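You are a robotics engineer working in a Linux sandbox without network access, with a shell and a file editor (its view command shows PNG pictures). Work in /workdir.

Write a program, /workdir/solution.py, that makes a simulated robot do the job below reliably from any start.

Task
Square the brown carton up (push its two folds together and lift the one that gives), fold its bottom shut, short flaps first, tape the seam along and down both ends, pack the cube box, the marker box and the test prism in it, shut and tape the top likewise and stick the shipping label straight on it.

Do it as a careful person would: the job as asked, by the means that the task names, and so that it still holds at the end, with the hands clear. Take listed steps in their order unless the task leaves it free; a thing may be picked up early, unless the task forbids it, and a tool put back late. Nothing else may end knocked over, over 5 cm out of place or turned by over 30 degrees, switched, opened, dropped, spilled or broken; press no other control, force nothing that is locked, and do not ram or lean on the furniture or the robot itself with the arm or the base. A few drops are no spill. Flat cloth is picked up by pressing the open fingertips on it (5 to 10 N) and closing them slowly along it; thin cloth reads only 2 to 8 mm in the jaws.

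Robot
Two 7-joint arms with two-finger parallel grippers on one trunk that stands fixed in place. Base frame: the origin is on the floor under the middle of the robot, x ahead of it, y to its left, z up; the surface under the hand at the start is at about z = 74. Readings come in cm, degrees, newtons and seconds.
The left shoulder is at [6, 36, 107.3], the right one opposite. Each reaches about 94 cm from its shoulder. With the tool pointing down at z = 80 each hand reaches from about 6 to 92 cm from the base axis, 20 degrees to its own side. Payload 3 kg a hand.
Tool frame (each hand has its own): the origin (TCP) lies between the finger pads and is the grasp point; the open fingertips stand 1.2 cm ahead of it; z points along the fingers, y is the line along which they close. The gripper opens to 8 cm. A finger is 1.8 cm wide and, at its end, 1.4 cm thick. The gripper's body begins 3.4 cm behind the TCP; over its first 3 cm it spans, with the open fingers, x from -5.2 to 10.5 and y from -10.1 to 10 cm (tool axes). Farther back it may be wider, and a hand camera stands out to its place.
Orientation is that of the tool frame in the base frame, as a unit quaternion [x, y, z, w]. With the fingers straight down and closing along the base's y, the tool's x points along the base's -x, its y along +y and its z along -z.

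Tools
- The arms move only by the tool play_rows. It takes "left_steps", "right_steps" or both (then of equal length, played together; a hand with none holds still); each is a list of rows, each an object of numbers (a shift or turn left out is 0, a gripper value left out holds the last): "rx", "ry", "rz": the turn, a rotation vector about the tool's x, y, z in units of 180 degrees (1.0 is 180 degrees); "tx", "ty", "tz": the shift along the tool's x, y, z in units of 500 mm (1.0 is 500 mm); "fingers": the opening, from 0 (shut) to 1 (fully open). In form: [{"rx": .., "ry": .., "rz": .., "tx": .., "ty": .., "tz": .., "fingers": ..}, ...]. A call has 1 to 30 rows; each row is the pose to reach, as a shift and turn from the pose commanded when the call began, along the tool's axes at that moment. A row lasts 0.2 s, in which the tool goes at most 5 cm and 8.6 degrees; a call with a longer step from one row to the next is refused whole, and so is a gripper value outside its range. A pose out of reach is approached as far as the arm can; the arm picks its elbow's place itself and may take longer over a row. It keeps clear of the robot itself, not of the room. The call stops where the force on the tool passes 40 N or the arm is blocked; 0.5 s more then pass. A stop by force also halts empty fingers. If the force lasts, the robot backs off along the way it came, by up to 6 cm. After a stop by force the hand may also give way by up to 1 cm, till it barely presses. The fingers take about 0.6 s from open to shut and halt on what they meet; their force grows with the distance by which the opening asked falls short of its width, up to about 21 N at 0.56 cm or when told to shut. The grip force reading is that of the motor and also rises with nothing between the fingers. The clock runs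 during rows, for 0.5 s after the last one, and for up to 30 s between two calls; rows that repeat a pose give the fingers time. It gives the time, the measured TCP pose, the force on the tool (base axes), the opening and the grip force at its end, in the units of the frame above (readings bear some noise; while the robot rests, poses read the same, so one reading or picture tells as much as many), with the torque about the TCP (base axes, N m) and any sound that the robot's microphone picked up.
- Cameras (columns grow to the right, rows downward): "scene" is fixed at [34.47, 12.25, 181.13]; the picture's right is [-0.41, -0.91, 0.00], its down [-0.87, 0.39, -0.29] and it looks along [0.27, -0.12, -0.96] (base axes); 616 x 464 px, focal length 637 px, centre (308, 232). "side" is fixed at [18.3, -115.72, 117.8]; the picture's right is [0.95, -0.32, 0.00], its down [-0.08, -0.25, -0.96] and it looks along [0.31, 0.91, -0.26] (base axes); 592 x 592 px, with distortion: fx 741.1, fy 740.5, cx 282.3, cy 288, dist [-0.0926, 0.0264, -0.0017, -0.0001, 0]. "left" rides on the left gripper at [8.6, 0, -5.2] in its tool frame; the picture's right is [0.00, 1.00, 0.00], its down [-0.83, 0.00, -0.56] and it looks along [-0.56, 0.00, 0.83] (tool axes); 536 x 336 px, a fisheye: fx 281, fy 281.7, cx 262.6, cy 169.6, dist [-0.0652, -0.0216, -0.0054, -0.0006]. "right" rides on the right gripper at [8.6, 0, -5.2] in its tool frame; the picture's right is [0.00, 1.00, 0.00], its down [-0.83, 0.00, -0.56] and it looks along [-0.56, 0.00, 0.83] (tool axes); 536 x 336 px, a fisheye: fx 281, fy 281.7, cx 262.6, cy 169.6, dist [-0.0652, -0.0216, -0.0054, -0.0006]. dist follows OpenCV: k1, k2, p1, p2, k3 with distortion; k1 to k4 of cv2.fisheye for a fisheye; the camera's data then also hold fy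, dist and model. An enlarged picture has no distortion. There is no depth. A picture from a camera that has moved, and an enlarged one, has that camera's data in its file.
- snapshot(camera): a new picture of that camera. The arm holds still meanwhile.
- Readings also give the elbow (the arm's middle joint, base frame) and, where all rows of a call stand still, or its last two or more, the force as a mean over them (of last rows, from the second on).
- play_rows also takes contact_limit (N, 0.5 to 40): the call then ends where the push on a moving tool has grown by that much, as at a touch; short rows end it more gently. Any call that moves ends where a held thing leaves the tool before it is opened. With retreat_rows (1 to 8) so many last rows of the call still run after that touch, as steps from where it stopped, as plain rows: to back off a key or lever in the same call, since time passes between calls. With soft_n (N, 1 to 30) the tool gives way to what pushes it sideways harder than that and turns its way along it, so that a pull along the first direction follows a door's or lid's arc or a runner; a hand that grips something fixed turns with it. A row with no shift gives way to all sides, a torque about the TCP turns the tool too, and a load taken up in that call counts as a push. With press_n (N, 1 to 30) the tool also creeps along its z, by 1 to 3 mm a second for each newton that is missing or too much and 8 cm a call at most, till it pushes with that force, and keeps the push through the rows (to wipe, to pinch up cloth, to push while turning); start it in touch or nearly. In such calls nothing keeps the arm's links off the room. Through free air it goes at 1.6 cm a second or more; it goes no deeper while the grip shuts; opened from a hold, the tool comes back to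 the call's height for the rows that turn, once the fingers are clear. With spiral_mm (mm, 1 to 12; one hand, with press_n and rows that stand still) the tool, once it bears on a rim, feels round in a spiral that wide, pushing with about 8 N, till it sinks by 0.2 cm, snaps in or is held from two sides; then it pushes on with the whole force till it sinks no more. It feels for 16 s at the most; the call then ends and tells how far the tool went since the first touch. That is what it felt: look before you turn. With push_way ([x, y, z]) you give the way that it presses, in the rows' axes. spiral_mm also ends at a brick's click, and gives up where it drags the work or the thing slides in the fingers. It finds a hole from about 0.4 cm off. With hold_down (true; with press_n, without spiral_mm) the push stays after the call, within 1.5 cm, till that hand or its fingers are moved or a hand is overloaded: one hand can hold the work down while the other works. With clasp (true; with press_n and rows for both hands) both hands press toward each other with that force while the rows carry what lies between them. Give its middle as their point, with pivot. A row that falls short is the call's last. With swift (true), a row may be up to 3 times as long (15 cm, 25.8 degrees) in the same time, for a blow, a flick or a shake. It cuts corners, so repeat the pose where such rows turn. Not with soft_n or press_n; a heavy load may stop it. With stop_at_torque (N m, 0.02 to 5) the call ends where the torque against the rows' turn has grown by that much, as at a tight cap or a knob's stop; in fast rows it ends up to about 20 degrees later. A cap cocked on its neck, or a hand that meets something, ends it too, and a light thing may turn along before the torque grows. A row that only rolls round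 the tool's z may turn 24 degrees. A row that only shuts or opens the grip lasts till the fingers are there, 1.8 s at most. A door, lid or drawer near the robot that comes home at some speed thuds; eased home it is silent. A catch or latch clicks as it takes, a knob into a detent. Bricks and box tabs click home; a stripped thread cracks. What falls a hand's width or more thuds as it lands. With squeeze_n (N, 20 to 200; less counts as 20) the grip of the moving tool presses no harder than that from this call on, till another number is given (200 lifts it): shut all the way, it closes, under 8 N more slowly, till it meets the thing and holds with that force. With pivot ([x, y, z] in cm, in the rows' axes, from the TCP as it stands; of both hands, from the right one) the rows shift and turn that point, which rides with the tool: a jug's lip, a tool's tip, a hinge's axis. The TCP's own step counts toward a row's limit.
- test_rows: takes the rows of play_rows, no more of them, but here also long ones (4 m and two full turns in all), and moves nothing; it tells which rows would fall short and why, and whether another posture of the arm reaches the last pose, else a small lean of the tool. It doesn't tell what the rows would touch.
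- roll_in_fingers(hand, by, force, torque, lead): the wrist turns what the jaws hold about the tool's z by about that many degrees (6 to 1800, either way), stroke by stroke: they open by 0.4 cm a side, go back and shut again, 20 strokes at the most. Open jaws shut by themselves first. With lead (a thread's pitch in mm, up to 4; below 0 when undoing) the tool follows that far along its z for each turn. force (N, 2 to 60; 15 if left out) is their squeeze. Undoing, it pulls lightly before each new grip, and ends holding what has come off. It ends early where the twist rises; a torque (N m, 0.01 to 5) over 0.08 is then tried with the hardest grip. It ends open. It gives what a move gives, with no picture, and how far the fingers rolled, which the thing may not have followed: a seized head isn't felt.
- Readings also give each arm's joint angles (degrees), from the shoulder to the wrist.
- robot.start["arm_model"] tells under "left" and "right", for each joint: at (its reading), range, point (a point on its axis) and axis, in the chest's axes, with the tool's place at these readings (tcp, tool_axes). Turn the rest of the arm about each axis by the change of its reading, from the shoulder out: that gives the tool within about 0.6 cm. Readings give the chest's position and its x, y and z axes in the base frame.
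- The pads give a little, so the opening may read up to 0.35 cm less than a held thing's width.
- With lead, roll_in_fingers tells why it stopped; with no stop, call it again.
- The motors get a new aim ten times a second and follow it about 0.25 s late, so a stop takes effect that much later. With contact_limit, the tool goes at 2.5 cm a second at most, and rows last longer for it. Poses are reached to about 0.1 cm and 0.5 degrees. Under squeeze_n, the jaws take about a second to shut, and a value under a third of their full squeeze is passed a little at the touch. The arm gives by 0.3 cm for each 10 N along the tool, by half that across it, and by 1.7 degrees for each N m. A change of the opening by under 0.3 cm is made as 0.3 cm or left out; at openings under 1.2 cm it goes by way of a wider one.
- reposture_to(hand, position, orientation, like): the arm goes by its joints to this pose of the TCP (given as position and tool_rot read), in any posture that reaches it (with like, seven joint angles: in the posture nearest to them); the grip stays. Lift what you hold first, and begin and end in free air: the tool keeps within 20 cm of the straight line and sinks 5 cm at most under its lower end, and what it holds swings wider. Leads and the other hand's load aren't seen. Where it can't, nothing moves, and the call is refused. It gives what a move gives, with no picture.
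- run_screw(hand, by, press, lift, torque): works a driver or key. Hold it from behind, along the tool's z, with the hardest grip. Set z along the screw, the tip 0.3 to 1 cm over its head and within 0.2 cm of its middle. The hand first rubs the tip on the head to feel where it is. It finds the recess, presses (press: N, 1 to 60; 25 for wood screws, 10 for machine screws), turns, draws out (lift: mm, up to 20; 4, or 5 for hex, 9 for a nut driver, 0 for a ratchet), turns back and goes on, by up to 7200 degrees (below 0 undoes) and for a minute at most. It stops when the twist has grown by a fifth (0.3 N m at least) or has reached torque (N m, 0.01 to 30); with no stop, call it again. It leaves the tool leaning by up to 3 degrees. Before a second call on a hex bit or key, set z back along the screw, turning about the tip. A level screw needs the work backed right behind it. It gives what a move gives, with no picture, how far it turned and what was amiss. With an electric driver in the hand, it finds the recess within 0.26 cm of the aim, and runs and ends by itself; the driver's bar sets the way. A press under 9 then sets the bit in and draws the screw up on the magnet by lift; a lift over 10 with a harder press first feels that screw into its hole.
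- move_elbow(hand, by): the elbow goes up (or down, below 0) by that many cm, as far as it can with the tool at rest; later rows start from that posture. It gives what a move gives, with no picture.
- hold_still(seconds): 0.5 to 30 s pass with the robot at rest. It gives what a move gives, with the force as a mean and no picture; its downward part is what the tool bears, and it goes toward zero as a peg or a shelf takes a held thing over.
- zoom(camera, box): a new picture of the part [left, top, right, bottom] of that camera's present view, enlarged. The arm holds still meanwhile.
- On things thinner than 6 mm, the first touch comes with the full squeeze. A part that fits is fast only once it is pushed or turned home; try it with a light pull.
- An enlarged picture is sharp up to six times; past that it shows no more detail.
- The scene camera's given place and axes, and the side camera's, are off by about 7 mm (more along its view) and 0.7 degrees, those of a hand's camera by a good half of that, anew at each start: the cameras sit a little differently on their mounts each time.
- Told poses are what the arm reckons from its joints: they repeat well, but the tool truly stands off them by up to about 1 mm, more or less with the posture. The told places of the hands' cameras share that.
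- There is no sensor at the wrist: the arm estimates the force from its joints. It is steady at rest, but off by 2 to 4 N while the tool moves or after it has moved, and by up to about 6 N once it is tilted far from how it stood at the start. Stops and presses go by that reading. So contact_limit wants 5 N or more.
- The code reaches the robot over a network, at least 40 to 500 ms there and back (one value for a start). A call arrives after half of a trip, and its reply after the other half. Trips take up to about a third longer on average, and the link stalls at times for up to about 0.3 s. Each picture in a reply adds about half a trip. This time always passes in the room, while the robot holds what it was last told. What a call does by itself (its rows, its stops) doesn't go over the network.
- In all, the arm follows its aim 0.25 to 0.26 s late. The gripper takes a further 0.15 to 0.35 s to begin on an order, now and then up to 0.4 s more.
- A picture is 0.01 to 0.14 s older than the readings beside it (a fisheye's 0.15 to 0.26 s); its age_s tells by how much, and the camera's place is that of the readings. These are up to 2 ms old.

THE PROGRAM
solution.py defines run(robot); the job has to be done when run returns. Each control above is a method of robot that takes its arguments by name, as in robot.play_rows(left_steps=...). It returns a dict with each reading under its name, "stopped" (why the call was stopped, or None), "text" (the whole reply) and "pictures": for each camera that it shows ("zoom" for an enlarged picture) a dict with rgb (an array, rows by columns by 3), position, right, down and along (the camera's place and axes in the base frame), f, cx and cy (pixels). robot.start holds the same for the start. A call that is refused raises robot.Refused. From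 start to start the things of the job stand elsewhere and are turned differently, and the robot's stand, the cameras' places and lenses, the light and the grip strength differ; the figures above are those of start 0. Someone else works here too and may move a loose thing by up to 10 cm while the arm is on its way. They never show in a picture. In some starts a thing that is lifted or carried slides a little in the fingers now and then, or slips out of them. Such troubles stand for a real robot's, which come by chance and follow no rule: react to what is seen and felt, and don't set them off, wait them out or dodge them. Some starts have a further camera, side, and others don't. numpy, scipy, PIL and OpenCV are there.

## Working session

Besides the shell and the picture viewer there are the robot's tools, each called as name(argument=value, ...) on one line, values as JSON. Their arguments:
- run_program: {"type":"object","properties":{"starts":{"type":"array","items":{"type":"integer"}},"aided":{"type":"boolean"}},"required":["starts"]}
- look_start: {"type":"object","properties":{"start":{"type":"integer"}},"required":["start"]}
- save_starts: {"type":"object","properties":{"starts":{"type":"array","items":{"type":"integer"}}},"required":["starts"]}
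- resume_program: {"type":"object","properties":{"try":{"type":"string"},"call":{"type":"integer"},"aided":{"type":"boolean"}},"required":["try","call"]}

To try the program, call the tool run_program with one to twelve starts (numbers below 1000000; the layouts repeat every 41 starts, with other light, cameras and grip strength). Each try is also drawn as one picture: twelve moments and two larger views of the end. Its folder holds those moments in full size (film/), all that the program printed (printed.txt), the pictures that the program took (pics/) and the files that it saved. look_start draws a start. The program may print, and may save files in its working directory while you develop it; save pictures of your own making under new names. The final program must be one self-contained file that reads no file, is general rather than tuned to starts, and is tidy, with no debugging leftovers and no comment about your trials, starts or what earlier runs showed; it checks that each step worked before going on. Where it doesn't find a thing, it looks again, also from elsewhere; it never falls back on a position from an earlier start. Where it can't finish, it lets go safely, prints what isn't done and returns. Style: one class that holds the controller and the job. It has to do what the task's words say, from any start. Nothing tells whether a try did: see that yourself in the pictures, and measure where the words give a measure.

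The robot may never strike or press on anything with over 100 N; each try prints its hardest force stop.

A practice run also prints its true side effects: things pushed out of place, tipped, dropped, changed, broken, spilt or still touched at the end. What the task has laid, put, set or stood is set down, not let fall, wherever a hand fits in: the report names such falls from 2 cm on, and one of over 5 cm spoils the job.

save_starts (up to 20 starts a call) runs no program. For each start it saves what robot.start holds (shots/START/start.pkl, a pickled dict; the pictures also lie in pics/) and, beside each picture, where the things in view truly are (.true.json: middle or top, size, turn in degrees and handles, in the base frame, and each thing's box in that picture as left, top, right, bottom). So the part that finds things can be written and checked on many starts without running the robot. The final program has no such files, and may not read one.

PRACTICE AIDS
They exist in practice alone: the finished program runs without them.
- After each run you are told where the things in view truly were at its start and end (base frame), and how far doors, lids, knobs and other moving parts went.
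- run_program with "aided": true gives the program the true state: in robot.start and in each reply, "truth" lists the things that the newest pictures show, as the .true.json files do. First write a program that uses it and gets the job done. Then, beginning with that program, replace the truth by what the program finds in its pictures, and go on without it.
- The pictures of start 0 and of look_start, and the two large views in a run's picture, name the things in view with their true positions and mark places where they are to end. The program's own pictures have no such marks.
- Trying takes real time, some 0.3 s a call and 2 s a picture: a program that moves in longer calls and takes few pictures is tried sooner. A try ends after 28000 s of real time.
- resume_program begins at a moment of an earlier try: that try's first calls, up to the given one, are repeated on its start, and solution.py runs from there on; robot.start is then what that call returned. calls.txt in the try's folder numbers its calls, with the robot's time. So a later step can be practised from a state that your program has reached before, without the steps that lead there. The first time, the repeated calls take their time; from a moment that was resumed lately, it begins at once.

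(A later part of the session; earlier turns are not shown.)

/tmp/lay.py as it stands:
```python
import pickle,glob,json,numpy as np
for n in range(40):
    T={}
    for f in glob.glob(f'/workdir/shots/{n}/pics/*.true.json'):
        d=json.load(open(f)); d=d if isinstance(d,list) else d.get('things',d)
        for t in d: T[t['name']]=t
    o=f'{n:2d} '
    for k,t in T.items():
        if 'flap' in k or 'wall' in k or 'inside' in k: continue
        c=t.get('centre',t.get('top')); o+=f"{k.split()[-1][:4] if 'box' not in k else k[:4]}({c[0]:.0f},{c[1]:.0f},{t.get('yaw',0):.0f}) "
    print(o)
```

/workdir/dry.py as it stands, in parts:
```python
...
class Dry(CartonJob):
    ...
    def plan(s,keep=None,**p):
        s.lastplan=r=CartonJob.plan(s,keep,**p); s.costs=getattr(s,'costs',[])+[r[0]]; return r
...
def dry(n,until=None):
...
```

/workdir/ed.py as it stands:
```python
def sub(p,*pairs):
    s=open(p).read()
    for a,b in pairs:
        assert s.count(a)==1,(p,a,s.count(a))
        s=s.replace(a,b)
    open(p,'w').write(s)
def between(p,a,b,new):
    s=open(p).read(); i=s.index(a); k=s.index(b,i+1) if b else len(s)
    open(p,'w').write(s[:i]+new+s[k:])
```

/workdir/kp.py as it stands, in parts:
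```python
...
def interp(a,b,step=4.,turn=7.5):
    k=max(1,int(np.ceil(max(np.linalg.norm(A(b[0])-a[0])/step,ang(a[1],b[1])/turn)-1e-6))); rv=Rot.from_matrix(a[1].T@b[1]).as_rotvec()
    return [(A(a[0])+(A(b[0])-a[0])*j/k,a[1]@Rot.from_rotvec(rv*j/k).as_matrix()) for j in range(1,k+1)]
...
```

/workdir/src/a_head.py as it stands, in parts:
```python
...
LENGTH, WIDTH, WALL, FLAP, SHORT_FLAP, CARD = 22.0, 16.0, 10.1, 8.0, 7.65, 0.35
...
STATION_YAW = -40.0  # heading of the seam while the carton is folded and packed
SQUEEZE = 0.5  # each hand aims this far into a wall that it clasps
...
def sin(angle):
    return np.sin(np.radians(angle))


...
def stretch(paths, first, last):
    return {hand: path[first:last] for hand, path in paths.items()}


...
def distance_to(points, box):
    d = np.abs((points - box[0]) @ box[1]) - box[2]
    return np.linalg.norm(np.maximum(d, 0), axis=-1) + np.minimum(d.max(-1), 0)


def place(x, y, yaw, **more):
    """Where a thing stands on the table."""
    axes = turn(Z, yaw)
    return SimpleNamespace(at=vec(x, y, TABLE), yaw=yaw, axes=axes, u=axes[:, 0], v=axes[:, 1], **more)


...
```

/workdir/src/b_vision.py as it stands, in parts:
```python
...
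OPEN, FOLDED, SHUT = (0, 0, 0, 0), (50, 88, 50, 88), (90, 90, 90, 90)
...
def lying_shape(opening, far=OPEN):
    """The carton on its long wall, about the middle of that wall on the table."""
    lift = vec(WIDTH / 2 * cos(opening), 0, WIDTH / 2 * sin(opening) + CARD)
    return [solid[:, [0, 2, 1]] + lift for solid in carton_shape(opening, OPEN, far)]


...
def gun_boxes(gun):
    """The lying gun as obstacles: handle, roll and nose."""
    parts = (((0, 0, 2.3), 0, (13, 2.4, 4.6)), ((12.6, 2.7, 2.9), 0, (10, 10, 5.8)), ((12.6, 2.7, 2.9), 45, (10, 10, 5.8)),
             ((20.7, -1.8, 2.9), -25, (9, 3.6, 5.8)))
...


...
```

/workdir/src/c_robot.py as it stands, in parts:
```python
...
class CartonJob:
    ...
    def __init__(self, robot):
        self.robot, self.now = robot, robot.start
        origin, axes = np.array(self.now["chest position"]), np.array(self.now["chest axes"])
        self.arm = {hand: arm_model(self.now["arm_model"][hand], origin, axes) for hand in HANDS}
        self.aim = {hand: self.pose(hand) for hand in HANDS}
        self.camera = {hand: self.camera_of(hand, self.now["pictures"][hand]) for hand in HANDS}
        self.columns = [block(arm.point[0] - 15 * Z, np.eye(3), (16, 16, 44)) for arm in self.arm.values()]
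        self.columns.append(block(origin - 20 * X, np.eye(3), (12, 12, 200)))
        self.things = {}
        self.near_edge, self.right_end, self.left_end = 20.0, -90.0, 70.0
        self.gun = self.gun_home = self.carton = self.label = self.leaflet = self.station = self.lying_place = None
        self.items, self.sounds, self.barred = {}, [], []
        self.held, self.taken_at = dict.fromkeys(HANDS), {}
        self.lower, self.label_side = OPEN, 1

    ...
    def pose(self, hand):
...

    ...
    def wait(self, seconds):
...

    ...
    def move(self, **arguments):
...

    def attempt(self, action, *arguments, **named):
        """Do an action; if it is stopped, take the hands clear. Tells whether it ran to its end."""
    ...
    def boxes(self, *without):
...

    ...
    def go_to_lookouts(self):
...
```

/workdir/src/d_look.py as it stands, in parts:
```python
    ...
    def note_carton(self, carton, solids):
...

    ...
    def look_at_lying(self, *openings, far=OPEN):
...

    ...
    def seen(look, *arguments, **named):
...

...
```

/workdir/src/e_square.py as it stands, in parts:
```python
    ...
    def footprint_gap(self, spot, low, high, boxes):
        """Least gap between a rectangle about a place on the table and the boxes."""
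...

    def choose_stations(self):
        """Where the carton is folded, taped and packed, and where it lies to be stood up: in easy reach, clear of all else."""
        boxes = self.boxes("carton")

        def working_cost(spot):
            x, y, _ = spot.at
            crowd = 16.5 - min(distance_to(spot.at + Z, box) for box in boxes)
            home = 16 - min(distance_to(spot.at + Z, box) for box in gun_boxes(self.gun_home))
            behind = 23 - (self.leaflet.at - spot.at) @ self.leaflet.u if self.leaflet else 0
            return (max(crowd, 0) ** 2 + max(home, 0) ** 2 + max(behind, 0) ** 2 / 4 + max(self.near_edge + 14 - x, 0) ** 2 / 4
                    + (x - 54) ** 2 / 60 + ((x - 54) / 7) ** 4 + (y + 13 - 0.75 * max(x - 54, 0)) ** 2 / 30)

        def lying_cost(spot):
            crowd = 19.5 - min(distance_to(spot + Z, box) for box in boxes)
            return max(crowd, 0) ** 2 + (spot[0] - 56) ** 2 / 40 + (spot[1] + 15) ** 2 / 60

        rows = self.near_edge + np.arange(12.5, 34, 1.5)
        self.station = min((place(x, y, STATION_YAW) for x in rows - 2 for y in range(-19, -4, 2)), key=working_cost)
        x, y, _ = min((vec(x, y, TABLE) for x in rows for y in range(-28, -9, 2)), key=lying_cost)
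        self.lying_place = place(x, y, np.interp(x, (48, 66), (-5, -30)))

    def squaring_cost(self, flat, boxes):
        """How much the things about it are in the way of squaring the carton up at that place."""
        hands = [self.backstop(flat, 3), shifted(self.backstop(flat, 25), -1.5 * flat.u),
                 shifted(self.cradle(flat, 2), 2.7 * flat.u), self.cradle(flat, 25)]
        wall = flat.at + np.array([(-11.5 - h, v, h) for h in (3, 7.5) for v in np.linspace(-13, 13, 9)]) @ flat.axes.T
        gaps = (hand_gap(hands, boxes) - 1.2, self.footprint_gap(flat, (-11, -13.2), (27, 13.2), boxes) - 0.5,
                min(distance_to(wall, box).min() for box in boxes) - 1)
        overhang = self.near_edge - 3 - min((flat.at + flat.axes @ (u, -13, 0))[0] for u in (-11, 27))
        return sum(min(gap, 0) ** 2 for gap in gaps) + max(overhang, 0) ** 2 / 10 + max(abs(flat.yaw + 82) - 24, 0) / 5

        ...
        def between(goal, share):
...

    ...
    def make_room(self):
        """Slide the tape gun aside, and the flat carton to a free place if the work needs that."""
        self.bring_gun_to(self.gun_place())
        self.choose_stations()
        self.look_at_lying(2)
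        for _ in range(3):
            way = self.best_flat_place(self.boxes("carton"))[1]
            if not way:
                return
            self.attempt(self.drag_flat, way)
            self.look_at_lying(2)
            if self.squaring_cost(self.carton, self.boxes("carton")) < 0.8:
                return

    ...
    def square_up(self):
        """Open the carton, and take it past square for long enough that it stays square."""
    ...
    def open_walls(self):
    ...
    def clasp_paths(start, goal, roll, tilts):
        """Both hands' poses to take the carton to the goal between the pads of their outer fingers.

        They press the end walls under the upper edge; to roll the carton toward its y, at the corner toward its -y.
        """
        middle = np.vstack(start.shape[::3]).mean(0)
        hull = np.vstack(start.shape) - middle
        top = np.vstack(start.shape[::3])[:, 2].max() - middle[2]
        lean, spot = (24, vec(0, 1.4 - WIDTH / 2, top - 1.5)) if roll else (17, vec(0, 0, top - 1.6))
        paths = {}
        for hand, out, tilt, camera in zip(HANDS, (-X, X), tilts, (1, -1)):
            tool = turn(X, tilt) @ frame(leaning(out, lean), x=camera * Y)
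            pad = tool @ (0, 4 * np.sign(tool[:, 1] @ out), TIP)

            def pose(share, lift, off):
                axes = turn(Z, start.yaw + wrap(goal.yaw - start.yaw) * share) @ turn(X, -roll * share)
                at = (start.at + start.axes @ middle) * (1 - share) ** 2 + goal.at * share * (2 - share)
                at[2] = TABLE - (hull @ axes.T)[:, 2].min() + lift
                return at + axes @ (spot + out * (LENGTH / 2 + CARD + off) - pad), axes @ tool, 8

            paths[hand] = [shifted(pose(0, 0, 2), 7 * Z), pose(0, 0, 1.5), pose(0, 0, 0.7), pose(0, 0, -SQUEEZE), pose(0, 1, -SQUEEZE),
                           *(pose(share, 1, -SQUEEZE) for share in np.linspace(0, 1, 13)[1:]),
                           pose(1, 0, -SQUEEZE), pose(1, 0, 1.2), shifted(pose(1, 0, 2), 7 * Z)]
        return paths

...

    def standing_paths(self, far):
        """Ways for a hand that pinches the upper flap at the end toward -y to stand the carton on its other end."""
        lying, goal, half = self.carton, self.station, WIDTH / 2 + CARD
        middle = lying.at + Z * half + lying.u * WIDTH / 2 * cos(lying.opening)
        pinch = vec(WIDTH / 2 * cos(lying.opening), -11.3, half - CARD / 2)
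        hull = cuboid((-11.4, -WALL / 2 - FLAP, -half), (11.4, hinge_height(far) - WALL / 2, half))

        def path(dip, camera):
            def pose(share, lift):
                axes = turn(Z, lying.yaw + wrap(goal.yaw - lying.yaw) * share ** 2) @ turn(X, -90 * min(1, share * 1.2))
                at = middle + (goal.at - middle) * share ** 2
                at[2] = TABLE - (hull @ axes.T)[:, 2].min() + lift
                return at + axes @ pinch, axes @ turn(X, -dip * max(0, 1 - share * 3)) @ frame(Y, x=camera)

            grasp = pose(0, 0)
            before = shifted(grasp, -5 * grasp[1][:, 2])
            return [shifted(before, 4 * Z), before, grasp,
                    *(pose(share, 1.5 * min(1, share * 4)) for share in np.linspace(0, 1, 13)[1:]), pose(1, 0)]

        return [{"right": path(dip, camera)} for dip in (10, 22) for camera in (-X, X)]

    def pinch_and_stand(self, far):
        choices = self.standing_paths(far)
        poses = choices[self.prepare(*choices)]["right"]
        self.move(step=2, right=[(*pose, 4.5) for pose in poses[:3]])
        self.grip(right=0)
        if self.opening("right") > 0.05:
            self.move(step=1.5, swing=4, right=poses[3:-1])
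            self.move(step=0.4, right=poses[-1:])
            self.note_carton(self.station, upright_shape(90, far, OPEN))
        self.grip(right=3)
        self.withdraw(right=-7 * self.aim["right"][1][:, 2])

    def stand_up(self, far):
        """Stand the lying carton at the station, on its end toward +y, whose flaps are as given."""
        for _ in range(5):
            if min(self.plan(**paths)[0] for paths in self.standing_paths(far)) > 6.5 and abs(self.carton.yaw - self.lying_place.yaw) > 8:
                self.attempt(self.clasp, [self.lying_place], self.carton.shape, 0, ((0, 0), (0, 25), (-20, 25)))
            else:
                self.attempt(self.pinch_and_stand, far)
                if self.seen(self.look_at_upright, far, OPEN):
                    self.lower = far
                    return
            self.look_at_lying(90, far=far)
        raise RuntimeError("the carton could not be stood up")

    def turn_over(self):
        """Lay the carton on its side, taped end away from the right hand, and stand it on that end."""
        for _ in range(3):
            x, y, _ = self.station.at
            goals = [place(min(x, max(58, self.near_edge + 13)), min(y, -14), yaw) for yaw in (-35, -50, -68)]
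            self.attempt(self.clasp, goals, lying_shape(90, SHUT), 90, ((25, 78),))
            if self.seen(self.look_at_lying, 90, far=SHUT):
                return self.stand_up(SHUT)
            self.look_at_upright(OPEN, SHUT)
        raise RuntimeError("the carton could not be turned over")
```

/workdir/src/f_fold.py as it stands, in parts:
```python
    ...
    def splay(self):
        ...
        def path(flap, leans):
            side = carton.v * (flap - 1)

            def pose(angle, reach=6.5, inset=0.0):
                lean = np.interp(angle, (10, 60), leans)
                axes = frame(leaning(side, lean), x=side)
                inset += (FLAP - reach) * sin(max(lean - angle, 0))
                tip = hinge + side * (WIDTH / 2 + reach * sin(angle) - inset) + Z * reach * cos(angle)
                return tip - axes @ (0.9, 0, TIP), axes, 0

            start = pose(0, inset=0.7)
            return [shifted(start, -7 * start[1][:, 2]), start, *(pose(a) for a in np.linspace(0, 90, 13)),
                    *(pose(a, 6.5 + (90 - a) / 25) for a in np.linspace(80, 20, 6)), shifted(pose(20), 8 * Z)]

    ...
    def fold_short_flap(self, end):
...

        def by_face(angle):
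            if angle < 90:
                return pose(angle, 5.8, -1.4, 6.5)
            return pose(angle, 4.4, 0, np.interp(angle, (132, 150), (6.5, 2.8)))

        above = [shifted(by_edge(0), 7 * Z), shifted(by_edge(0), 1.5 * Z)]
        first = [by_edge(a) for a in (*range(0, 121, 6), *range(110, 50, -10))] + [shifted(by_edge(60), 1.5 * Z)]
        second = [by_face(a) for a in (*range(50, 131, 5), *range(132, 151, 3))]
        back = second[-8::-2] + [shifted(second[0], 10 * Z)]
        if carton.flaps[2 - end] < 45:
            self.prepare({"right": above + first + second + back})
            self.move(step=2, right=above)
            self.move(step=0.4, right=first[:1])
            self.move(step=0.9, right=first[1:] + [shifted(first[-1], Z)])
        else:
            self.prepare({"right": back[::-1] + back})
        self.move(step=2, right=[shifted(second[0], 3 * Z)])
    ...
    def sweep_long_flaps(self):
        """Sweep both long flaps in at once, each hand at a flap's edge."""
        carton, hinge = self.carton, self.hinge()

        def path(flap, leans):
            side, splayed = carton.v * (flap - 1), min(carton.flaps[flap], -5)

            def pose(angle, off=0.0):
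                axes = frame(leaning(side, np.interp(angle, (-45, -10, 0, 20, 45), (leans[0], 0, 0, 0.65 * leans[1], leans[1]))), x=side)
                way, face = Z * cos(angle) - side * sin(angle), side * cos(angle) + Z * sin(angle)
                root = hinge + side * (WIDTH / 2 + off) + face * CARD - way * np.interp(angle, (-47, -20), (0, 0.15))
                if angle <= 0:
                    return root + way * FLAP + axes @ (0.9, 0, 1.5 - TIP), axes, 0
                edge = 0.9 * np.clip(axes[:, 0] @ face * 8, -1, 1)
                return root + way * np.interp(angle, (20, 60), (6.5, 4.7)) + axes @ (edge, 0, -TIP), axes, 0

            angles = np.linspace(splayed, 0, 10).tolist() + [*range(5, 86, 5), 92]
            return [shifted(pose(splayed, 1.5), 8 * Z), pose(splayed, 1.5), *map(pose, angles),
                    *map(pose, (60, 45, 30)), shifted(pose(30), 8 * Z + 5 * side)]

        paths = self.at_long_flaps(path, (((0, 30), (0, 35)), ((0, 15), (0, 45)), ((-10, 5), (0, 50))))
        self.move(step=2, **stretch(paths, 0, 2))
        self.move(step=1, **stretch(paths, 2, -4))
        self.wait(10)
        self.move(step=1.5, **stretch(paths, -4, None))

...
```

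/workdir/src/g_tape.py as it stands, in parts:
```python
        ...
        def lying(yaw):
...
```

```bash
cd /workdir; cat > st.py <<'E'
from dry import *
import copy
for n in map(int,sys.argv[1:]):
    j=dry(n,'stand'); c=j.carton; boxes=j.boxes('carton'); o=''
    for yaw in [c.yaw]+[y for y in (-70,-55,-40,-25,-10) if y>c.yaw+5]:
        g=min(j.footprint_gap(place(*c.at[:2],a),(-11.4,-13.2),(11.4,13.2),boxes) for a in np.linspace(c.yaw,yaw,7))
        j.carton=place(*c.at[:2],yaw,opening=90,shape=c.shape); j.note_carton(j.carton,c.shape)
        o+=' %.0f:%.0f(g%.0f)'%(yaw,min(99,min(j.plan(**p)[0] for p in j.standing_paths(OPEN))),g)
    print(n,c.at[:2].round(),'ly',j.lying_place.at[:2].round(),o,flush=True)
E
export OMP_NUM_THREADS=1; (python st.py $(seq 0 19) > /tmp/s1.txt 2>&1 &  python st.py $(seq 20 39) > /tmp/s2.txt 2>&1; wait); cat /tmp/s1.txt /tmp/s2.txt
```

```text
0 [ 59. -11.] ly [ 56. -16.]  -86:13(g3) -70:99(g2) -55:27(g1) -40:10(g1) -25:1(g1) -10:1(g1)
1 [ 67. -10.] ly [ 65. -16.]  -90:3(g4) -70:99(g4) -55:8(g4) -40:2(g2) -25:1(g-0) -10:1(g-0)
2 [ 49. -16.] ly [ 52. -16.]  -100:41(g9) -70:99(g7) -55:99(g6) -40:18(g6) -25:15(g6) -10:1(g6)
3 [65. -7.] ly [ 57. -16.]  -100:2(g11) -70:83(g8) -55:15(g8) -40:2(g8) -25:1(g8) -10:1(g8)
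4 [ 57. -10.] ly [ 56. -16.]  -90:9(g4) -70:99(g2) -55:48(g1) -40:13(g1) -25:1(g1) -10:1(g1)
5 [ 54. -19.] ly [ 56. -16.]  -100:43(g11) -70:99(g7) -55:40(g7) -40:6(g6) -25:1(g6) -10:1(g6)
6 [ 64. -16.] ly [ 62. -16.]  -70:99(g8) -55:6(g7) -40:2(g7) -25:1(g7) -10:1(g7)
7 [ 72. -16.] ly [ 62. -16.]  -69:99(g7) -55:3(g5) -40:2(g3) -25:1(g3) -10:1(g4)
8 [62. -4.] ly [ 55. -16.]  -70:16(g3) -55:99(g3) -40:3(g3) -25:2(g3) -10:1(g2)
9 [58. -7.] ly [ 57. -16.]  -60:99(g6) -40:13(g4) -25:2(g4) -10:1(g4)
10 [ 65. -13.] ly [ 56. -16.]  -100:3(g12) -70:99(g11) -55:7(g10) -40:2(g10) -25:1(g10) -10:1(g10)
11 [ 59. -13.] ly [ 56. -16.]  -90:14(g4) -70:99(g2) -55:28(g1) -40:10(g1) -25:1(g1) -10:1(g1)
12 [66. -1.] ly [ 61. -16.]  -90:2(g7) -70:13(g5) -55:99(g5) -40:3(g5) -25:1(g5) -10:1(g5)
13 [66. -8.] ly [ 56. -16.]  -89:3(g4) -70:99(g2) -55:13(g2) -40:2(g1) -25:1(g1) -10:1(g0)
14 [67. -7.] ly [ 62. -16.]  -100:2(g13) -70:99(g13) -55:13(g10) -40:3(g8) -25:1(g8) -10:1(g8)
15 [58. -8.] ly [ 56. -16.]  -90:4(g10) -70:43(g6) -55:99(g5) -40:9(g5) -25:2(g5) -10:1(g5)
16 [ 60. -10.] ly [ 56. -16.]  -100:3(g5) -70:99(g5) -55:25(g4) -40:6(g3) -25:1(g3) -10:1(g3)
17 [73. -4.] ly [ 62. -16.]  -100:2(g2) -70:19(g-0) -55:11(g-0) -40:2(g-0) -25:1(g0) -10:1(g0)
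18 [ 54. -10.] ly [ 56. -16.]  -80:51(g9) -70:89(g9) -55:99(g7) -40:12(g5) -25:2(g5) -10:1(g4)
19 [60. -1.] ly [ 56. -16.]  -80:4(g3) -70:10(g2) -55:99(g1) -40:5(g1) -25:2(g1) -10:1(g1)
20 [57. -4.] ly [ 56. -16.]  -80:7(g9) -70:24(g7) -55:99(g4) -40:13(g4) -25:2(g4) -10:1(g4)
21 [60. -1.] ly [ 56. -16.]  -90:3(g6) -70:10(g6) -55:99(g6) -40:5(g6) -25:2(g4) -10:1(g2)
22 [ 74. -13.] ly [ 56. -18.]  -80:15(g5) -70:99(g4) -55:3(g3) -40:2(g3) -25:1(g3) -10:1(g3)
23 [ 60. -10.] ly [ 56. -16.]  -60:99(g5) -40:6(g3) -25:1(g3) -10:1(g3)
24 [52. -7.] ly [ 56. -16.]  -90:8(g5) -70:79(g3) -55:99(g1) -40:14(g-1) -25:5(g-1) -10:1(g-1)
25 [67. -7.] ly [ 61. -16.]  -80:6(g5) -70:99(g4) -55:13(g1) -40:2(g0) -25:1(g0) -10:1(g1)
26 [ 61. -10.] ly [ 58. -16.]  -70:99(g8) -55:24(g7) -40:4(g7) -25:1(g7) -10:1(g7)
27 [68. -7.] ly [ 56. -16.]  -70:99(g6) -55:12(g4) -40:2(g2) -25:1(g2) -10:1(g2)
28 [ 54. -13.] ly [ 56. -18.]  -60:99(g4) -40:9(g3) -25:2(g1) -10:1(g0)
29 [64. -7.] ly [ 56. -16.]  -100:2(g10) -70:65(g6) -55:16(g6) -40:2(g6) -25:1(g6) -10:1(g6)
30 [ 71. -13.] ly [ 57. -20.]  -100:3(g2) -70:99(g1) -55:4(g2) -40:2(g2) -25:1(g2) -10:1(g2)
31 [63. -4.] ly [ 56. -16.]  -100:2(g10) -70:17(g8) -55:92(g7) -40:3(g7) -25:2(g7) -10:1(g7)
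32 [ 66. -12.] ly [ 63. -16.]  -83:7(g12) -70:99(g10) -55:8(g8) -40:2(g8) -25:1(g8) -10:1(g9)
33 [ 60. -16.] ly [ 56. -16.]  -100:4(g9) -70:99(g9) -55:19(g8) -40:5(g6) -25:1(g6) -10:1(g6)
34 [ 50. -13.] ly [ 55. -14.]  -90:72(g7) -70:99(g7) -55:99(g7) -40:16(g7) -25:15(g7) -10:1(g7)
35 [64.  2.] ly [ 58. -16.]  -94:2(g1) -70:7(g1) -55:99(g1) -40:5(g1) -25:2(g1) -10:1(g1)
36 [ 52. -10.] ly [ 55. -16.]  -80:71(g10) -70:99(g9) -55:99(g8) -40:12(g8) -25:6(g8) -10:1(g8)
37 [58. -4.] ly [ 56. -16.]  -60:99(g4) -40:8(g2) -25:2(g2) -10:1(g2)
38 [61. -1.] ly [ 56. -16.]  -90:3(g7) -70:11(g4) -55:99(g1) -40:4(g1) -25:2(g2) -10:1(g2)
39 [ 51. -16.] ly [ 56. -16.]  -60:99(g8) -40:9(g8) -25:4(g8) -10:1(g8)
```

```bash
cd /workdir; f(){ grep -v "## plan" runs/$1/log.txt | awk -v a=$2 -v b=$3 '/^[0-9]/{n=$1} n>=a&&n<=b' | sed 's/q\[[^]]*\]//g; s/  */ /g' | cut -c1-170; }; f 073_start8 42 58 | grep -vE "repo"; echo; f 073_start8 322 346 | grep -vE "repo"; echo; f 073_start8 200 204
```

```text
42 hold t73 l[ 39.2 10. 115. ] F[-0.4 0.7 1.6] g4.00 r[ 39.2 -36. 115. ] F[ 0.5 -2. -1.2] g4.00 
## saw [62.4 -4. ] y-70.3 o2.0 f[] s1.00 | C[62.5, -4.0, 74.2] y-70 t0 I[58.3, -5.5, 82.3] w[] b-,-,-,0 t-,-,-,- 
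## == room call 44 t 73 cpu 2
48 play t83 l[58. 8.3 77.5] F[-0.1 2.6 -1.1] g5.00 r[ 71.4 -29.2 78.5] F[ 0.7 -2.5 -0.9] g4.00 
49 play t85 l[58.2 7.9 75.5] F[-1. 2. 0.9] g5.00 r[ 71.4 -29.2 76.5] F[ 0.2 -1.6 -0.7] g4.00 
50 play t87 l[58.3 7.9 75.5] F[-3.6 11.4 1.7] g5.00 r[ 70.8 -27.4 76.6] F[ 4.2 -14.3 -0.1] g4.22 
51 play t93 l[58.2 8.6 76.1] F[-0.9 -0.4 1.5] g5.00 r[ 68. -19. 91.5] F[-0.2 -1.4 -0.8] g5.55 !stopped in row 24 (right hand): the force on the tool passed its limit at 4
## ! 51 stopped in row 24 (right hand): the force on the tool passed its limit at 45 N (the readin 
## STOPPED 51 in open_walls: a move was stopped (stopped in row 24 (right hand): the force on the tool passed its limit at 45 N (the readings are from after the stop); th
52 play t95 l[58.2 8.6 76. ] F[-0.3 1.1 -0.7] g5.00 r[ 68.1 -19.5 101. ] F[-0.4 -1.6 -0.1] g4.51 
53 play t100 l[ 57.8 9.8 100.9] F[-0.9 2.2 -0.8] g5.00 r[ 68.1 -19.5 101. ] F[ 0.1 -2.2 -0.5] g4.51 
56 hold t106 l[ 39.2 10. 115. ] F[ 2. 1.2 -2.7] g5.00 r[ 39.2 -36. 115. ] F[ 1.1 -2.1 -1. ] g4.51 
## saw [62.3 -2.3] y-70.6 o1.6 f[] s1.00 | C[62.3, -2.3, 74.2] y-70 t0 I[58.1, -3.8, 82.4] w[] b-,-,-,0 t-,-,-,- 

323 hold t762 l[48.6 12.8 89.3] F[-0.4 2.4 1.4] g0.00 r[ 39.2 -36. 115. ] F[ 1.1 -2.1 -0.3] g0.00 
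## item cube box [48.6 13. ] y38 s0.94 true ([48.7, 12.9, 75.5], 38.0)
328 play t769 l[48.6 13.1 79.1] F[-0.7 1.7 1.6] g4.25 r[ 39.2 -36. 115. ] F[ 0.6 -2.6 -0.5] g0.00 
329 play t771 l[48.7 13. 78.2] F[-3.1 2.7 9.5] g4.25 r[ 39.2 -36. 115. ] F[ 0.7 -2.7 -0.5] g0.00 
330 play t773 l[49.7 13. 78.2] F[-1.1 2.1 2.1] g4.25 r[ 39.2 -36. 115. ] F[ 0.8 -2.9 -0.5] g0.00 !stopped in row 4 (left hand): the force on the tool passed its limit at 
## ! 330 stopped in row 4 (left hand): the force on the tool passed its limit at 40 N (the readings 
## STOPPED 330 in take_item: a move was stopped (stopped in row 4 (left hand): the force on the tool passed its limit at 40 N (the readings are from after the stop); the 
331 play t774 l[49.7 13. 78.2] F[-0.7 2.1 1.5] g4.25 r[ 39.2 -36. 115. ] F[ 0.8 -2.8 -0.5] g2.52 
332 play t778 l[ 49.7 12.9 101. ] F[-1.9 2.9 0.7] g4.25 r[ 39.2 -36. 115. ] F[ 0.3 -2.8 -0.3] g2.52 
334 hold t782 l[48.6 13. 89.3] F[-0.7 0.9 2.5] g4.25 r[ 39.2 -36. 115. ] F[ 0.1 -2.8 -0.4] g2.52 
## item cube box [49.4 13. ] y38 s0.95 true ([49.5, 12.9, 75.5], 38.0)
339 play t790 l[49.4 13. 79.2] F[-1.2 2. 0.3] g4.25 r[ 39.2 -36. 115. ] F[-0.5 -3.3 -0.6] g2.52 
340 play t792 l[49.4 13. 78.2] F[-3.9 4.9 6.9] g4.25 r[ 39.2 -36. 115. ] F[-0.4 -3.4 -0.6] g2.52 
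341 play t794 l[52.3 13. 79.2] F[-1.4 3.5 0.2] g4.25 r[ 39.2 -36. 115. ] F[-0.3 -3.3 -0.9] g2.52 
342 play t796 l[48.3 13. 86.2] F[-0.4 2.7 1.4] g7.99 r[ 39.2 -36. 115. ] F[ 0. -3.4 -0.8] g2.52 
346 hold t803 l[52.5 13. 89.3] F[-0.1 2. 1.4] g7.99 r[ 39.2 -36. 115. ] F[-0. -2.9 -0.8] g2.52 
## item cube box [51.7 12.9] y38 s0.96 true ([51.8, 12.8, 75.5], 38.0)

200 play t513 l[ 63.2 -0.9 106.6] F[ 0.6 3.5 -0.3] g0.00 r[ 46.1 7. 115.2] F[ 0.6 -4.2 -6.3] g2.18 
201 play t518 l[ 63.2 -0.9 106.6] F[ 0.5 2.1 -0.4] g0.00 r[ 62.8 -37.1 115.3] F[ 1.3 -3.8 -5.1] g2.18 
202 move t519 l[ 63.2 -0.9 106.6] F[0.4 2.2 0.4] g0.00 r[ 62.9 -37.1 115.2] F[ 0.4 -3.9 -4.6] g2.18 
## !! 203 the tape gun slipped out of the hand: stopped in row 8 (right hand): the held thing left the tool; the commanded pose is now the measured one
## STOPPED 203 in lay_gun_down: the tape gun slipped out of the hand
204 play t522 l[ 63.2 -0.9 106.6] F[1.4 0.5 1. ] g0.00 r[ 63. -37. 99.6] F[ 1.8 -4.4 -0.3] g2.52 
```

```bash
cd /workdir; f(){ grep -v "## plan" runs/$1/log.txt | awk -v a=$2 -v b=$3 '/^[0-9]/{n=$1} n>=a&&n<=b' | sed 's/  */ /g' | cut -c1-200; }; f 073_start35 358 392 | grep -vE "repo" ; f 073_start35 393 440 | grep -E "saw|STOP"
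```

```text
363 play t903 l[68.6 0.1 89.4] F[0.7 0.6 1.5] g0.00 q[ 2 48 37 83 -32 59 -88] r[ 45.9 -23.5 89.6] F[ 0.9 -0.6 -0.3] g0.00 q[102 -57 -88 147 -69 64 18]
364 play t908 l[62.3 -6.7 90.7] F[3.8 1.7 1.7] g0.00 q[ -6 56 51 82 -12 62 -97] r[ 52.6 -16.6 89.9] F[-0.3 -1.5 1.3] g0.00 q[ 107 -65 -102 143 -107 31 37] !stopped in row 22 (right hand): the force on
## ! 364 stopped in row 22 (right hand): the force on the tool passed its limit at 42 N (the readin 
## STOPPED 364 in sweep_long_flaps: a move was stopped (stopped in row 22 (right hand): the force on the tool passed its limit at 42 N (the readings are from after the stop); the command
365 play t911 l[62.2 -6.8 90.6] F[0.1 2.5 2.8] g0.00 q[ -6 56 51 82 -12 62 -96] r[ 51.4 -17.7 100.9] F[ 1.3 -0.3 -2.8] g0.00 q[ 95 -62 -82 148 -84 37 24]
366 play t912 l[62.2 -6.8 90.6] F[-0.2 1.9 1.3] g2.51 q[ -6 56 51 82 -12 62 -96] r[ 51.4 -17.7 100.9] F[ 1.3 -0.5 -3. ] g0.00 q[ 95 -62 -82 148 -84 37 24]
367 play t915 l[ 63.1 -5.7 100.9] F[ 1.2 1.1 -0.4] g2.51 q[ -7 49 54 77 -9 73 -95] r[ 51.4 -17.7 100.9] F[ 0.5 -0.3 -2.6] g0.00 q[ 95 -62 -82 148 -84 37 24]
371 hold t923 l[ 43. 12. 115.] F[-0.1 0.1 1.9] g2.51 q[ 30 -25 1 135 5 64 -29] r[ 43. -34. 115.] F[ 1.4 -0. -0.1] g0.00 q[ 17 -38 -14 143 -2 70 -52]
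## saw [ 55.9 -12.3] y-45.9 o91.0 f[ 6. 87. -4. 86.] s0.93 | C[61.8, -6.5, 79.2] y-45 t90 I[56.1, -12.3, 74.8] w[89.9] b-,-,-,- t6,83,5,84 
377 play t934 l[60.4 -7.9 92.2] F[-0.5 -0.4 2.7] g0.00 q[ 12 41 34 89 -26 58 -83] r[ 51.4 -16.6 93.3] F[ 4.2 0.9 22.9] g0.00 q[107 -56 -91 143 -79 44 27]
378 play t936 l[62.1 -6.3 91.9] F[-0.2 0.7 1.1] g0.00 q[ 11 41 33 88 -27 59 -84] r[ 49.4 -18.4 93.8] F[-0.5 0.7 3.4] g0.00 q[102 -56 -88 147 -76 46 24] !stopped in row 7 (right hand): the force on the
## ! 378 stopped in row 7 (right hand): the force on the tool passed its limit at 46 N (the reading 
## STOPPED 378 in splay: a move was stopped (stopped in row 7 (right hand): the force on the tool passed its limit at 46 N (the readings are from after the stop); the commande
379 play t938 l[62.1 -6.3 91.9] F[-0.6 0.7 1.1] g0.00 q[ 11 41 33 88 -27 59 -84] r[ 48.7 -19.1 100.9] F[ 0.7 -1. -1.2] g0.00 q[ 95 -58 -74 147 -65 54 20]
380 play t940 l[62.1 -6.3 91.9] F[-0.5 0.7 1.1] g2.51 q[ 11 41 33 88 -26 59 -84] r[ 48.7 -19.1 100.9] F[ 0.7 -0.9 -1.4] g0.00 q[ 95 -58 -74 147 -65 54 20]
381 play t942 l[ 62. -6.4 101. ] F[-0.6 -1.3 0.3] g2.51 q[ 10 36 36 84 -23 68 -87] r[ 48.7 -19.1 100.9] F[ 0.7 -0.9 -1.4] g0.00 q[ 95 -58 -74 147 -65 54 20]
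385 hold t950 l[ 43. 12. 115.] F[1.2 1. 2.8] g2.51 q[ 30 -26 2 135 5 64 -29] r[ 43. -34. 115.] F[ 2.1 -0.9 -0.3] g0.00 q[ 16 -38 -13 143 -2 70 -52]
## saw [ 55.6 -12.4] y-45.7 o90.8 f[-5. 89. -4. 86.] s0.96 | C[61.5, -6.6, 79.2] y-45 t90 I[55.7, -12.4, 74.8] w[89.9] b-,-,-,- t-6,83,-5,84 
391 play t961 l[60.2 -8. 92.2] F[ 0.3 -0. 1.8] g0.00 q[ 18 38 26 90 -18 56 -86] r[ 51. -16.9 92.4] F[ 1.6 -0.8 -0.8] g0.00 q[108 -56 -92 144 -80 44 27]
392 play t965 l[65.3 -3. 85.6] F[1.2 1.8 5.5] g0.00 q[ 23 43 16 89 -34 50 -79] r[ 45.8 -21.9 85.8] F[0.8 0.1 4.3] g0.00 q[109 -52 -97 146 -71 56 22]
## saw [ 55.6 -12.5] y-45.5 o91.0 f[-44. 92. -47. 89.] s0.95 | C[61.5, -6.6, 79.2] y-45 t90 I[55.7, -12.4, 74.8] w[89.9] b-,-,-,- t-47,83,-45,84 
## saw [ 56.5 -13.2] y-46.7 o90.2 f[-44. 95. -47. 92.] s0.94 | C[62.5, -7.5, 79.2] y-46 t90 I[56.6, -13.1, 74.8] w[89.9] b-,-,-,- t-47,86,-44,84 
## saw [ 55.6 -12.4] y-46.2 o90.7 f[-44. 98. -47. 96.] s0.96 | C[61.5, -6.6, 79.2] y-46 t90 I[55.6, -12.3, 74.8] w[89.9] b-,-,-,- t-47,86,-44,84 
## saw [ 55.7 -12.2] y-46.2 o90.6 f[53. 90. 51. 90.] s0.97 | C[61.6, -6.5, 79.2] y-46 t90 I[55.8, -12.2, 74.8] w[89.9] b-,-,-,- t48,87,49,87 
```

```bash
cd /workdir; python - <<'E'
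import re,numpy as np
np.set_printoptions(precision=1,suppress=True)
for r in '073_start35 073_start2 073_start8 071_start12 071_start22 071_start30 066_start16'.split():
    L=open(f'runs/{r}/log.txt').read().split('\n'); o=[]; sq=[]; want=0
    for i,l in enumerate(L):
        if l[:1].isdigit():
            v=[np.array(x.split(),float) for x in re.findall(r'\[([-\d. ]+)\]',l)[:6]]; g=[float(x) for x in re.findall(r' g([\d.]+)',l)]
            if ' hold ' in l and 2.2<g[1]<4.6 and v[3][2]<97 and v[0][2]>100 and len(o)+len(sq)>0 and 'play' in L[i-1] and np.linalg.norm(v[3]-[0,0,0])>0 and v[3][2]>80 and g[0]!=5.0:
                o.append('g%.2f z%.1f F%s'%(g[1],v[3][2],v[4])); want=1
            if ' play ' in l and abs(g[0]-5)<.05 and v[0][2]<76 and 76<v[3][2]<77 and g[1]>4.03: sq.append((round(np.linalg.norm(v[1])),round(np.linalg.norm(v[4])),g[1]))
        elif want and 'saw' in l: o[-1]+=' '+' '.join(l.split()[-2:]); want=0
    print(r,sq); print('\n'.join('   '+x for x in o))
E
```

```text
073_start35 [(11, 14, 4.22)]
   g2.66 z89.6 F[ 3.4 -1.9  6.5] b-46,88,-47,-0 t0,-,-,-0
   g2.74 z89.6 F[ 0.7 -1.2  2. ] b-46,88,-47,85 t1,-,1,-0
   g2.85 z81.9 F[0.6 0.7 1.3] b-,-,-,- t-46,83,-45,-0
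   g3.08 z81.9 F[-4.1  2.  11.4] b-,-,-,- t-46,83,-45,84
   g2.66 z81.7 F[ 2.3 -2.2  5.7] b-,-,-,- t-47,86,-44,84
   g3.15 z81.9 F[-1.8  2.8  7.5] b-,-,-,- t-47,86,-44,84
073_start2 [(13, 15, 4.26)]
   g2.81 z89.4 F[0.3 0.4 3.1] b-45,88,-47,-0 t1,-,-,-0
   g2.83 z89.5 F[ 3.8 -1.1  5.3] b-45,88,-47,-0 t1,-,-,-0
   g2.69 z89.6 F[-1.1  1.9  5. ] b-45,88,-47,88 t1,-,-,-0
   g2.83 z81.7 F[1.4 0.7 1.9] b-,-,-,- t-46,87,-45,-0
   g3.07 z82.0 F[-4.2  4.2 12.9] b-,-,-,- t-46,86,-45,84
073_start8 [(12, 15, 4.22), (13, 14, 4.22)]
   g2.66 z89.6 F[ 1.8 -1.3  5.7] b-46,89,-47,-1 t0,-,-,0
   g2.74 z89.5 F[-0.5 -2.  -1.3] b-46,88,-47,88 t1,-,-,0
   g2.66 z81.8 F[ 3.2 -2.1  5. ] b-,-,-,- t-46,88,-44,0
   g3.03 z82.0 F[-2.6  1.2  9.2] b-,-,-,- t-46,88,-44,84
071_start12 [(11, 13, 4.23)]
   g2.93 z89.4 F[-1.3  2.1  4.4] b-45,87,-47,-0 t0,-,-,-0
   g2.64 z89.5 F[-1.3  3.3  6.2] b-45,87,-47,89 t0,-,1,-0
   g2.70 z81.5 F[0.1 4.5 3.2] b-,-,-,- t-46,89,-45,-0
   g2.99 z82.0 F[-6.3  4.3 12.6] b-,-,-,- t-46,89,-45,84
   g2.78 z81.6 F[1.2 2.2 3.3] b-,-,-,- t-46,89,-45,84
   g3.04 z82.0 F[-4.4  3.2  9.9] b-,-,-,- t-46,89,-45,84
071_start22 [(13, 14, 4.12)]
   g2.70 z89.7 F[ 0.1 -0.4  3.1] b-45,88,-47,0 t1,-,-,-0
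   g2.72 z89.5 F[-1.3 -0.5  6.9] b-45,88,-47,89 t0,-,1,-0
   g2.72 z81.8 F[ 2.9 -3.4  6.1] b-,-,-,- t-46,88,-45,0
   g3.06 z82.0 F[-3.9  3.4 11.8] b-,-,-,- t-46,87,-45,84
071_start30 [(12, 12, 4.13)]
   g2.69 z89.4 F[ 1.2 -0.3  4.9] b-45,89,-47,0 t1,-,-,-0
   g2.80 z89.4 F[-0.2 -0.1  4. ] b-45,88,-47,88 t1,-,1,-0
   g2.73 z81.9 F[ 0.1 -0.7  0.8] b-,-,-,- t-46,87,-44,-0
   g2.97 z82.0 F[-4.9  2.7 12.4] b-,-,-,- t-46,87,-44,84
066_start16 [(14, 15, 4.13)]
   g2.77 z89.6 F[ 1.2 -3.6  7.1] b-45,88,-45,-0 t1,-,-,-0
   g2.73 z89.4 F[-3.2 -0.7  6.3] b-45,88,-45,89 t1,-,1,-0
   g2.61 z81.9 F[-1.4 -0.   1.7] b-,-,-,- t-44,88,-45,-0
   g3.08 z82.0 F[-4.2  3.  13.7] b-,-,-,- t-44,88,-45,84
```

```bash
cd /workdir; python - <<'E'
from ed import *
sub('src/f_fold.py',
("start = pose(0, inset=0.7)","start = pose(0, inset=1.3)"),
("np.interp(angle, (132, 150), (6.5, 2.8))","np.interp(angle, (132, 150, 153), (6.5, 2.8, 2.4))"),
("*range(132, 151, 3))]","*range(132, 154, 3))]"),
("back = second[-8::-2]","back = second[-9::-2]"),
('''        self.move(step=1, **stretch(paths, 2, -4))
        self.wait(10)''','''        self.move(step=1, rest=0, **stretch(paths, 2, 15))
        self.move(step=0.13, rest=0, **stretch(paths, 15, 21))
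        self.move(step=1, **stretch(paths, 21, -4))
        self.wait(10)'''),
('"""Sweep both long flaps in at once, each hand at a flap\'s edge."""','"""Sweep both long flaps in at once; slowly where they meet the corners of the short ones."""'))
between('src/e_square.py','    def choose_stations','    def squaring_cost','''    def choose_station(self):
        """Where the carton is folded, taped and packed: in easy reach, clear of all else."""
        boxes = self.boxes("carton")

        def cost(spot):
            x, y, _ = spot.at
            crowd = 16.5 - min(distance_to(spot.at + Z, box) for box in boxes)
            home = 16 - min(distance_to(spot.at + Z, box) for box in gun_boxes(self.gun_home))
            behind = 23 - (self.leaflet.at - spot.at) @ self.leaflet.u if self.leaflet else 0
            return (max(crowd, 0) ** 2 + max(home, 0) ** 2 + max(behind, 0) ** 2 / 4 + max(self.near_edge + 14 - x, 0) ** 2 / 4
                    + (x - 54) ** 2 / 60 + ((x - 54) / 7) ** 4 + (y + 13 - 0.75 * max(x - 54, 0)) ** 2 / 30)

        rows = self.near_edge + np.arange(10.5, 32, 1.5)
        self.station = min((place(x, y, STATION_YAW) for x in rows for y in range(-19, -4, 2)), key=cost)

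''')
sub('src/e_square.py',("self.choose_stations()","self.choose_station()"),
('''        paths = {}
        for hand, out, tilt''','''        paths, up = {}, 1 if roll else 0
        for hand, out, tilt'''),
('''pose(0, 0, -SQUEEZE), pose(0, 1, -SQUEEZE),
                           *(pose(share, 1, -SQUEEZE) for share in np.linspace(0, 1, 13)[1:]),''','''pose(0, 0, -SQUEEZE),
                           *(pose(share, up, -SQUEEZE) for share in np.linspace(0, 1, 13)),'''),
('''    def standing_paths(self, far):''','''    def standing_paths(self, lying, far):'''),
('''        lying, goal, half = self.carton, self.station, WIDTH / 2 + CARD
''','''        goal, half = self.station, WIDTH / 2 * sin(lying.opening) + CARD
'''),
("choices = self.standing_paths(far)","choices = self.standing_paths(self.carton, far)"))
between('src/e_square.py','    def stand_up','    def turn_over','''    def place_to_stand_up(self, far):
        """The lying carton, turned on the spot just so far that the right hand gets at its end with ease.

        It isn't shifted, as that would fold it up again.
        """
        carton = self.carton
        spots = [place(*carton.at[:2], yaw, opening=carton.opening)
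                 for yaw in (carton.yaw, -55, -40, -25, -10) if yaw == carton.yaw or yaw > carton.yaw + 8]
        return next((spot for spot in spots if min(self.plan(**paths)[0] for paths in self.standing_paths(spot, far)) < 6.5),
                    spots[-1])

    def turn_lying(self, yaw):
        self.attempt(self.clasp, [place(*self.carton.at[:2], yaw)], self.carton.shape, 0, ((0, 0), (0, 25), (-20, 25)))

    def stand_up(self, far):
        """Stand the lying carton at the station, on its end toward +y, whose flaps are as given."""
        for _ in range(7):
            sagged = self.carton.opening < 70
            yaw = min(self.carton.yaw, -60) if sagged else self.place_to_stand_up(far).yaw
            if abs(yaw - self.carton.yaw) > 8:
                self.turn_lying(yaw)
            elif sagged:
                self.square_up()
            else:
                self.attempt(self.pinch_and_stand, far)
                if self.seen(self.look_at_upright, far, OPEN):
                    self.lower = far
                    return
            self.look_at_lying(88, 60, far=far)
        raise RuntimeError("the carton could not be stood up")

''')
sub('src/c_robot.py',(" = self.station = self.lying_place = None"," = self.station = None"))
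E
cat > st.py <<'E'
from dry import *
for n in map(int,sys.argv[1:]):
    j=dry(n,'stand'); c=j.carton; o=''
    for yaw in (-60,-40,-25):
        j.note_carton(place(*c.at[:2],yaw,opening=60),lying_shape(60)); j.costs=[]; j.notes=[]
        try: j.open_walls()
        except RuntimeError: pass
        o+=' %d:%.0f %s'%(yaw,j.costs[0],[x for x in j.notes if 'cost' not in x]); j.go_to_lookouts()
    print(n,c.at[:2].round(),o,flush=True)
E
export OMP_NUM_THREADS=1; (python st.py 34 8 2 22 > /tmp/s1.txt 2>&1 &  python st.py 0 24 36 39 > /tmp/s2.txt 2>&1; wait); cat /tmp/s1.txt /tmp/s2.txt; (python dry.py $(seq 0 19) > /tmp/d1.txt 2>&1 &  python dry.py $(seq 20 39) > /tmp/d2.txt 2>&1 &) ; ./mk from=073_start34:square last=long
```

```text
34 [ 50. -13.]  -60:3 [] -40:8 ['stand:open_walls left ball24 cube box -1'] -25:6 []
8 [62. -4.]  -60:4 ['stand:open_walls left ball24 cube box -1'] -40:5 ['stand:open_walls left ball24 cube box -1'] -25:10003 []
2 [ 49. -16.]  -60:4 [] -40:8 [] -25:5 []
22 [ 74. -13.]  -60:10001 [] -40:10001 [] -25:10002 []
0 [ 59. -11.]  -60:4 [] -40:4 [] -25:5 []
24 [52. -7.]  -60:4 [] -40:8 [] -25:8 []
36 [ 52. -10.]  -60:4 [] -40:6 [] -25:4 []
39 [ 51. -16.]  -60:3 [] -40:4 [] -25:4 []
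resume 073_start34 call 62
```

resume_program(try="073_start34", call=62, aided=true)

```text
start 34: the program ran to its end; ended at 227 s after 30 calls; force stops 0; side effects: none; picture: runs/075_start34/film.png
truly, at the start (base frame, cm): brown carton middle [50.2, -4.2, 74.2], turned -89.0 degrees; cube box middle [31.5, 7.1, 75.5], turned 51.0 degrees; brown carton inside top [45.7, -4.3, 82.3], turned -89.0 degrees; marker box middle [41.9, 14.7, 75.7], turned 106.0 degrees; test prism middle [36.3, 29.3, 75.8], turned -48.0 degrees; shipping label middle [62.5, 16.6, 81.5], turned -114.0 degrees; brown carton back wall middle [50.5, -20.2, 75.1], turned to 178.0 degrees (shut 90.0, open 0.0); label feeder middle [64.9, 15.5, 77.7], turned -114.0 degrees; brown carton back bottom flap middle [41.4, -20.4, 75.1], turned to 0.0 degrees (shut 90.0, open 0.0); brown carton back top flap middle [59.6, -20.0, 75.1], turned to 0.0 degrees (shut 90.0, open 0.0); brown carton right wall middle [50.6, -23.2, 74.5], turned to 2.0 degrees (shut 90.0, open 0.0); brown carton left wall middle [50.1, -1.2, 74.8], turned to 2.0 degrees (shut 90.0, open 0.0); brown carton front bottom flap middle [41.0, -4.4, 74.2], turned to 0.0 degrees (shut 90.0, open 0.0); brown carton front top flap middle [59.3, -4.0, 74.2], turned to 0.0 degrees (shut 90.0, open 0.0); brown carton right bottom flap middle [41.8, -23.4, 74.5], turned to -0.0 degrees (shut 90.0, open 0.0); brown carton right top flap middle [59.3, -23.0, 74.5], turned to -0.0 degrees (shut 90.0, open 0.0)
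truly, at the end (base frame, cm): brown carton middle [49.3, -10.4, 74.2], turned -90.0 degrees; cube box middle [31.5, 7.1, 75.5], turned 51.0 degrees; marker box middle [41.9, 14.7, 75.7], turned 106.0 degrees; test prism middle [36.3, 29.3, 75.8], turned -48.0 degrees; shipping label middle [62.5, 16.6, 81.5], turned -114.0 degrees; brown carton back bottom flap middle [40.2, -10.2, 90.5], turned to 0.0 degrees (shut 90.0, open 0.0); brown carton back wall middle [49.3, -10.1, 90.5], turned to 89.1 degrees (shut 90.0, open 0.0); brown carton left bottom flap middle [40.6, 0.9, 82.4], turned to -0.0 degrees (shut 90.0, open 0.0); brown carton right bottom flap middle [40.6, -21.5, 82.4], turned to 0.0 degrees (shut 90.0, open 0.0); brown carton left wall middle [49.3, 0.9, 82.4], turned to 90.9 degrees (shut 90.0, open 0.0); brown carton right wall middle [49.4, -21.5, 82.4], turned to 90.9 degrees (shut 90.0, open 0.0); brown carton back top flap middle [58.5, -10.1, 90.5], turned to 0.0 degrees (shut 90.0, open 0.0); brown carton left top flap middle [58.0, 0.9, 82.4], turned to -0.0 degrees (shut 90.0, open 0.0); brown carton right top flap middle [58.1, -21.4, 82.4], turned to 0.0 degrees (shut 90.0, open 0.0)
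truly, parts that move: brown carton back wall turns from 90 (shut) to 0 (open) degrees: 178 at the start, 89.1 to 178 on the way, 89.1 at the end; brown carton back bottom flap turns from 90 (shut) to 0 (open) degrees: 0 at the start, 0 to 0 on the way, 0 at the end; brown carton back top flap turns from 90 (shut) to 0 (open) degrees: 0 at the start, 0 to 0 on the way, 0 at the end; brown carton right wall turns from 90 (shut) to 0 (open) degrees: 2 at the start, 2 to 90.9 on the way, 90.9 at the end; brown carton left wall turns from 90 (shut) to 0 (open) degrees: 2 at the start, 2 to 90.9 on the way, 90.9 at the end; brown carton front bottom flap turns from 90 (shut) to 0 (open) degrees: 0 at the start, 0 to 0.2 on the way, 0.2 at the end; brown carton front top flap turns from 90 (shut) to 0 (open) degrees: 0 at the start, 0 to 0.1 on the way, 0.1 at the end; brown carton right bottom flap turns from 90 (shut) to 0 (open) degrees: -0 at the start, -0 to -0 on the way, 0 at the end
tab 25 47 -76 leaf [ 73.7 -16.7] cam [-0.   0.  -0.   0.2  0.1  0.3] [ 0.5  0.1 -0.5 -0.5  0.1 -0.2] carton:[13.  -1.9]-92 pe gun:[-0.6 -0.1]-2  label:[-0.  0.]0 er box:[-0.1  0. ]-1  prism:[0. 0.]-0 be box:[-0.3  0.4]-3
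LOST C[49.3, -10.4, 74.2] y-90 t0 w[90.9] b-,0,0,-0 t-,0,0,-0 
FAILED in room call 88: the carton is not as it should be
done: survey 76
```

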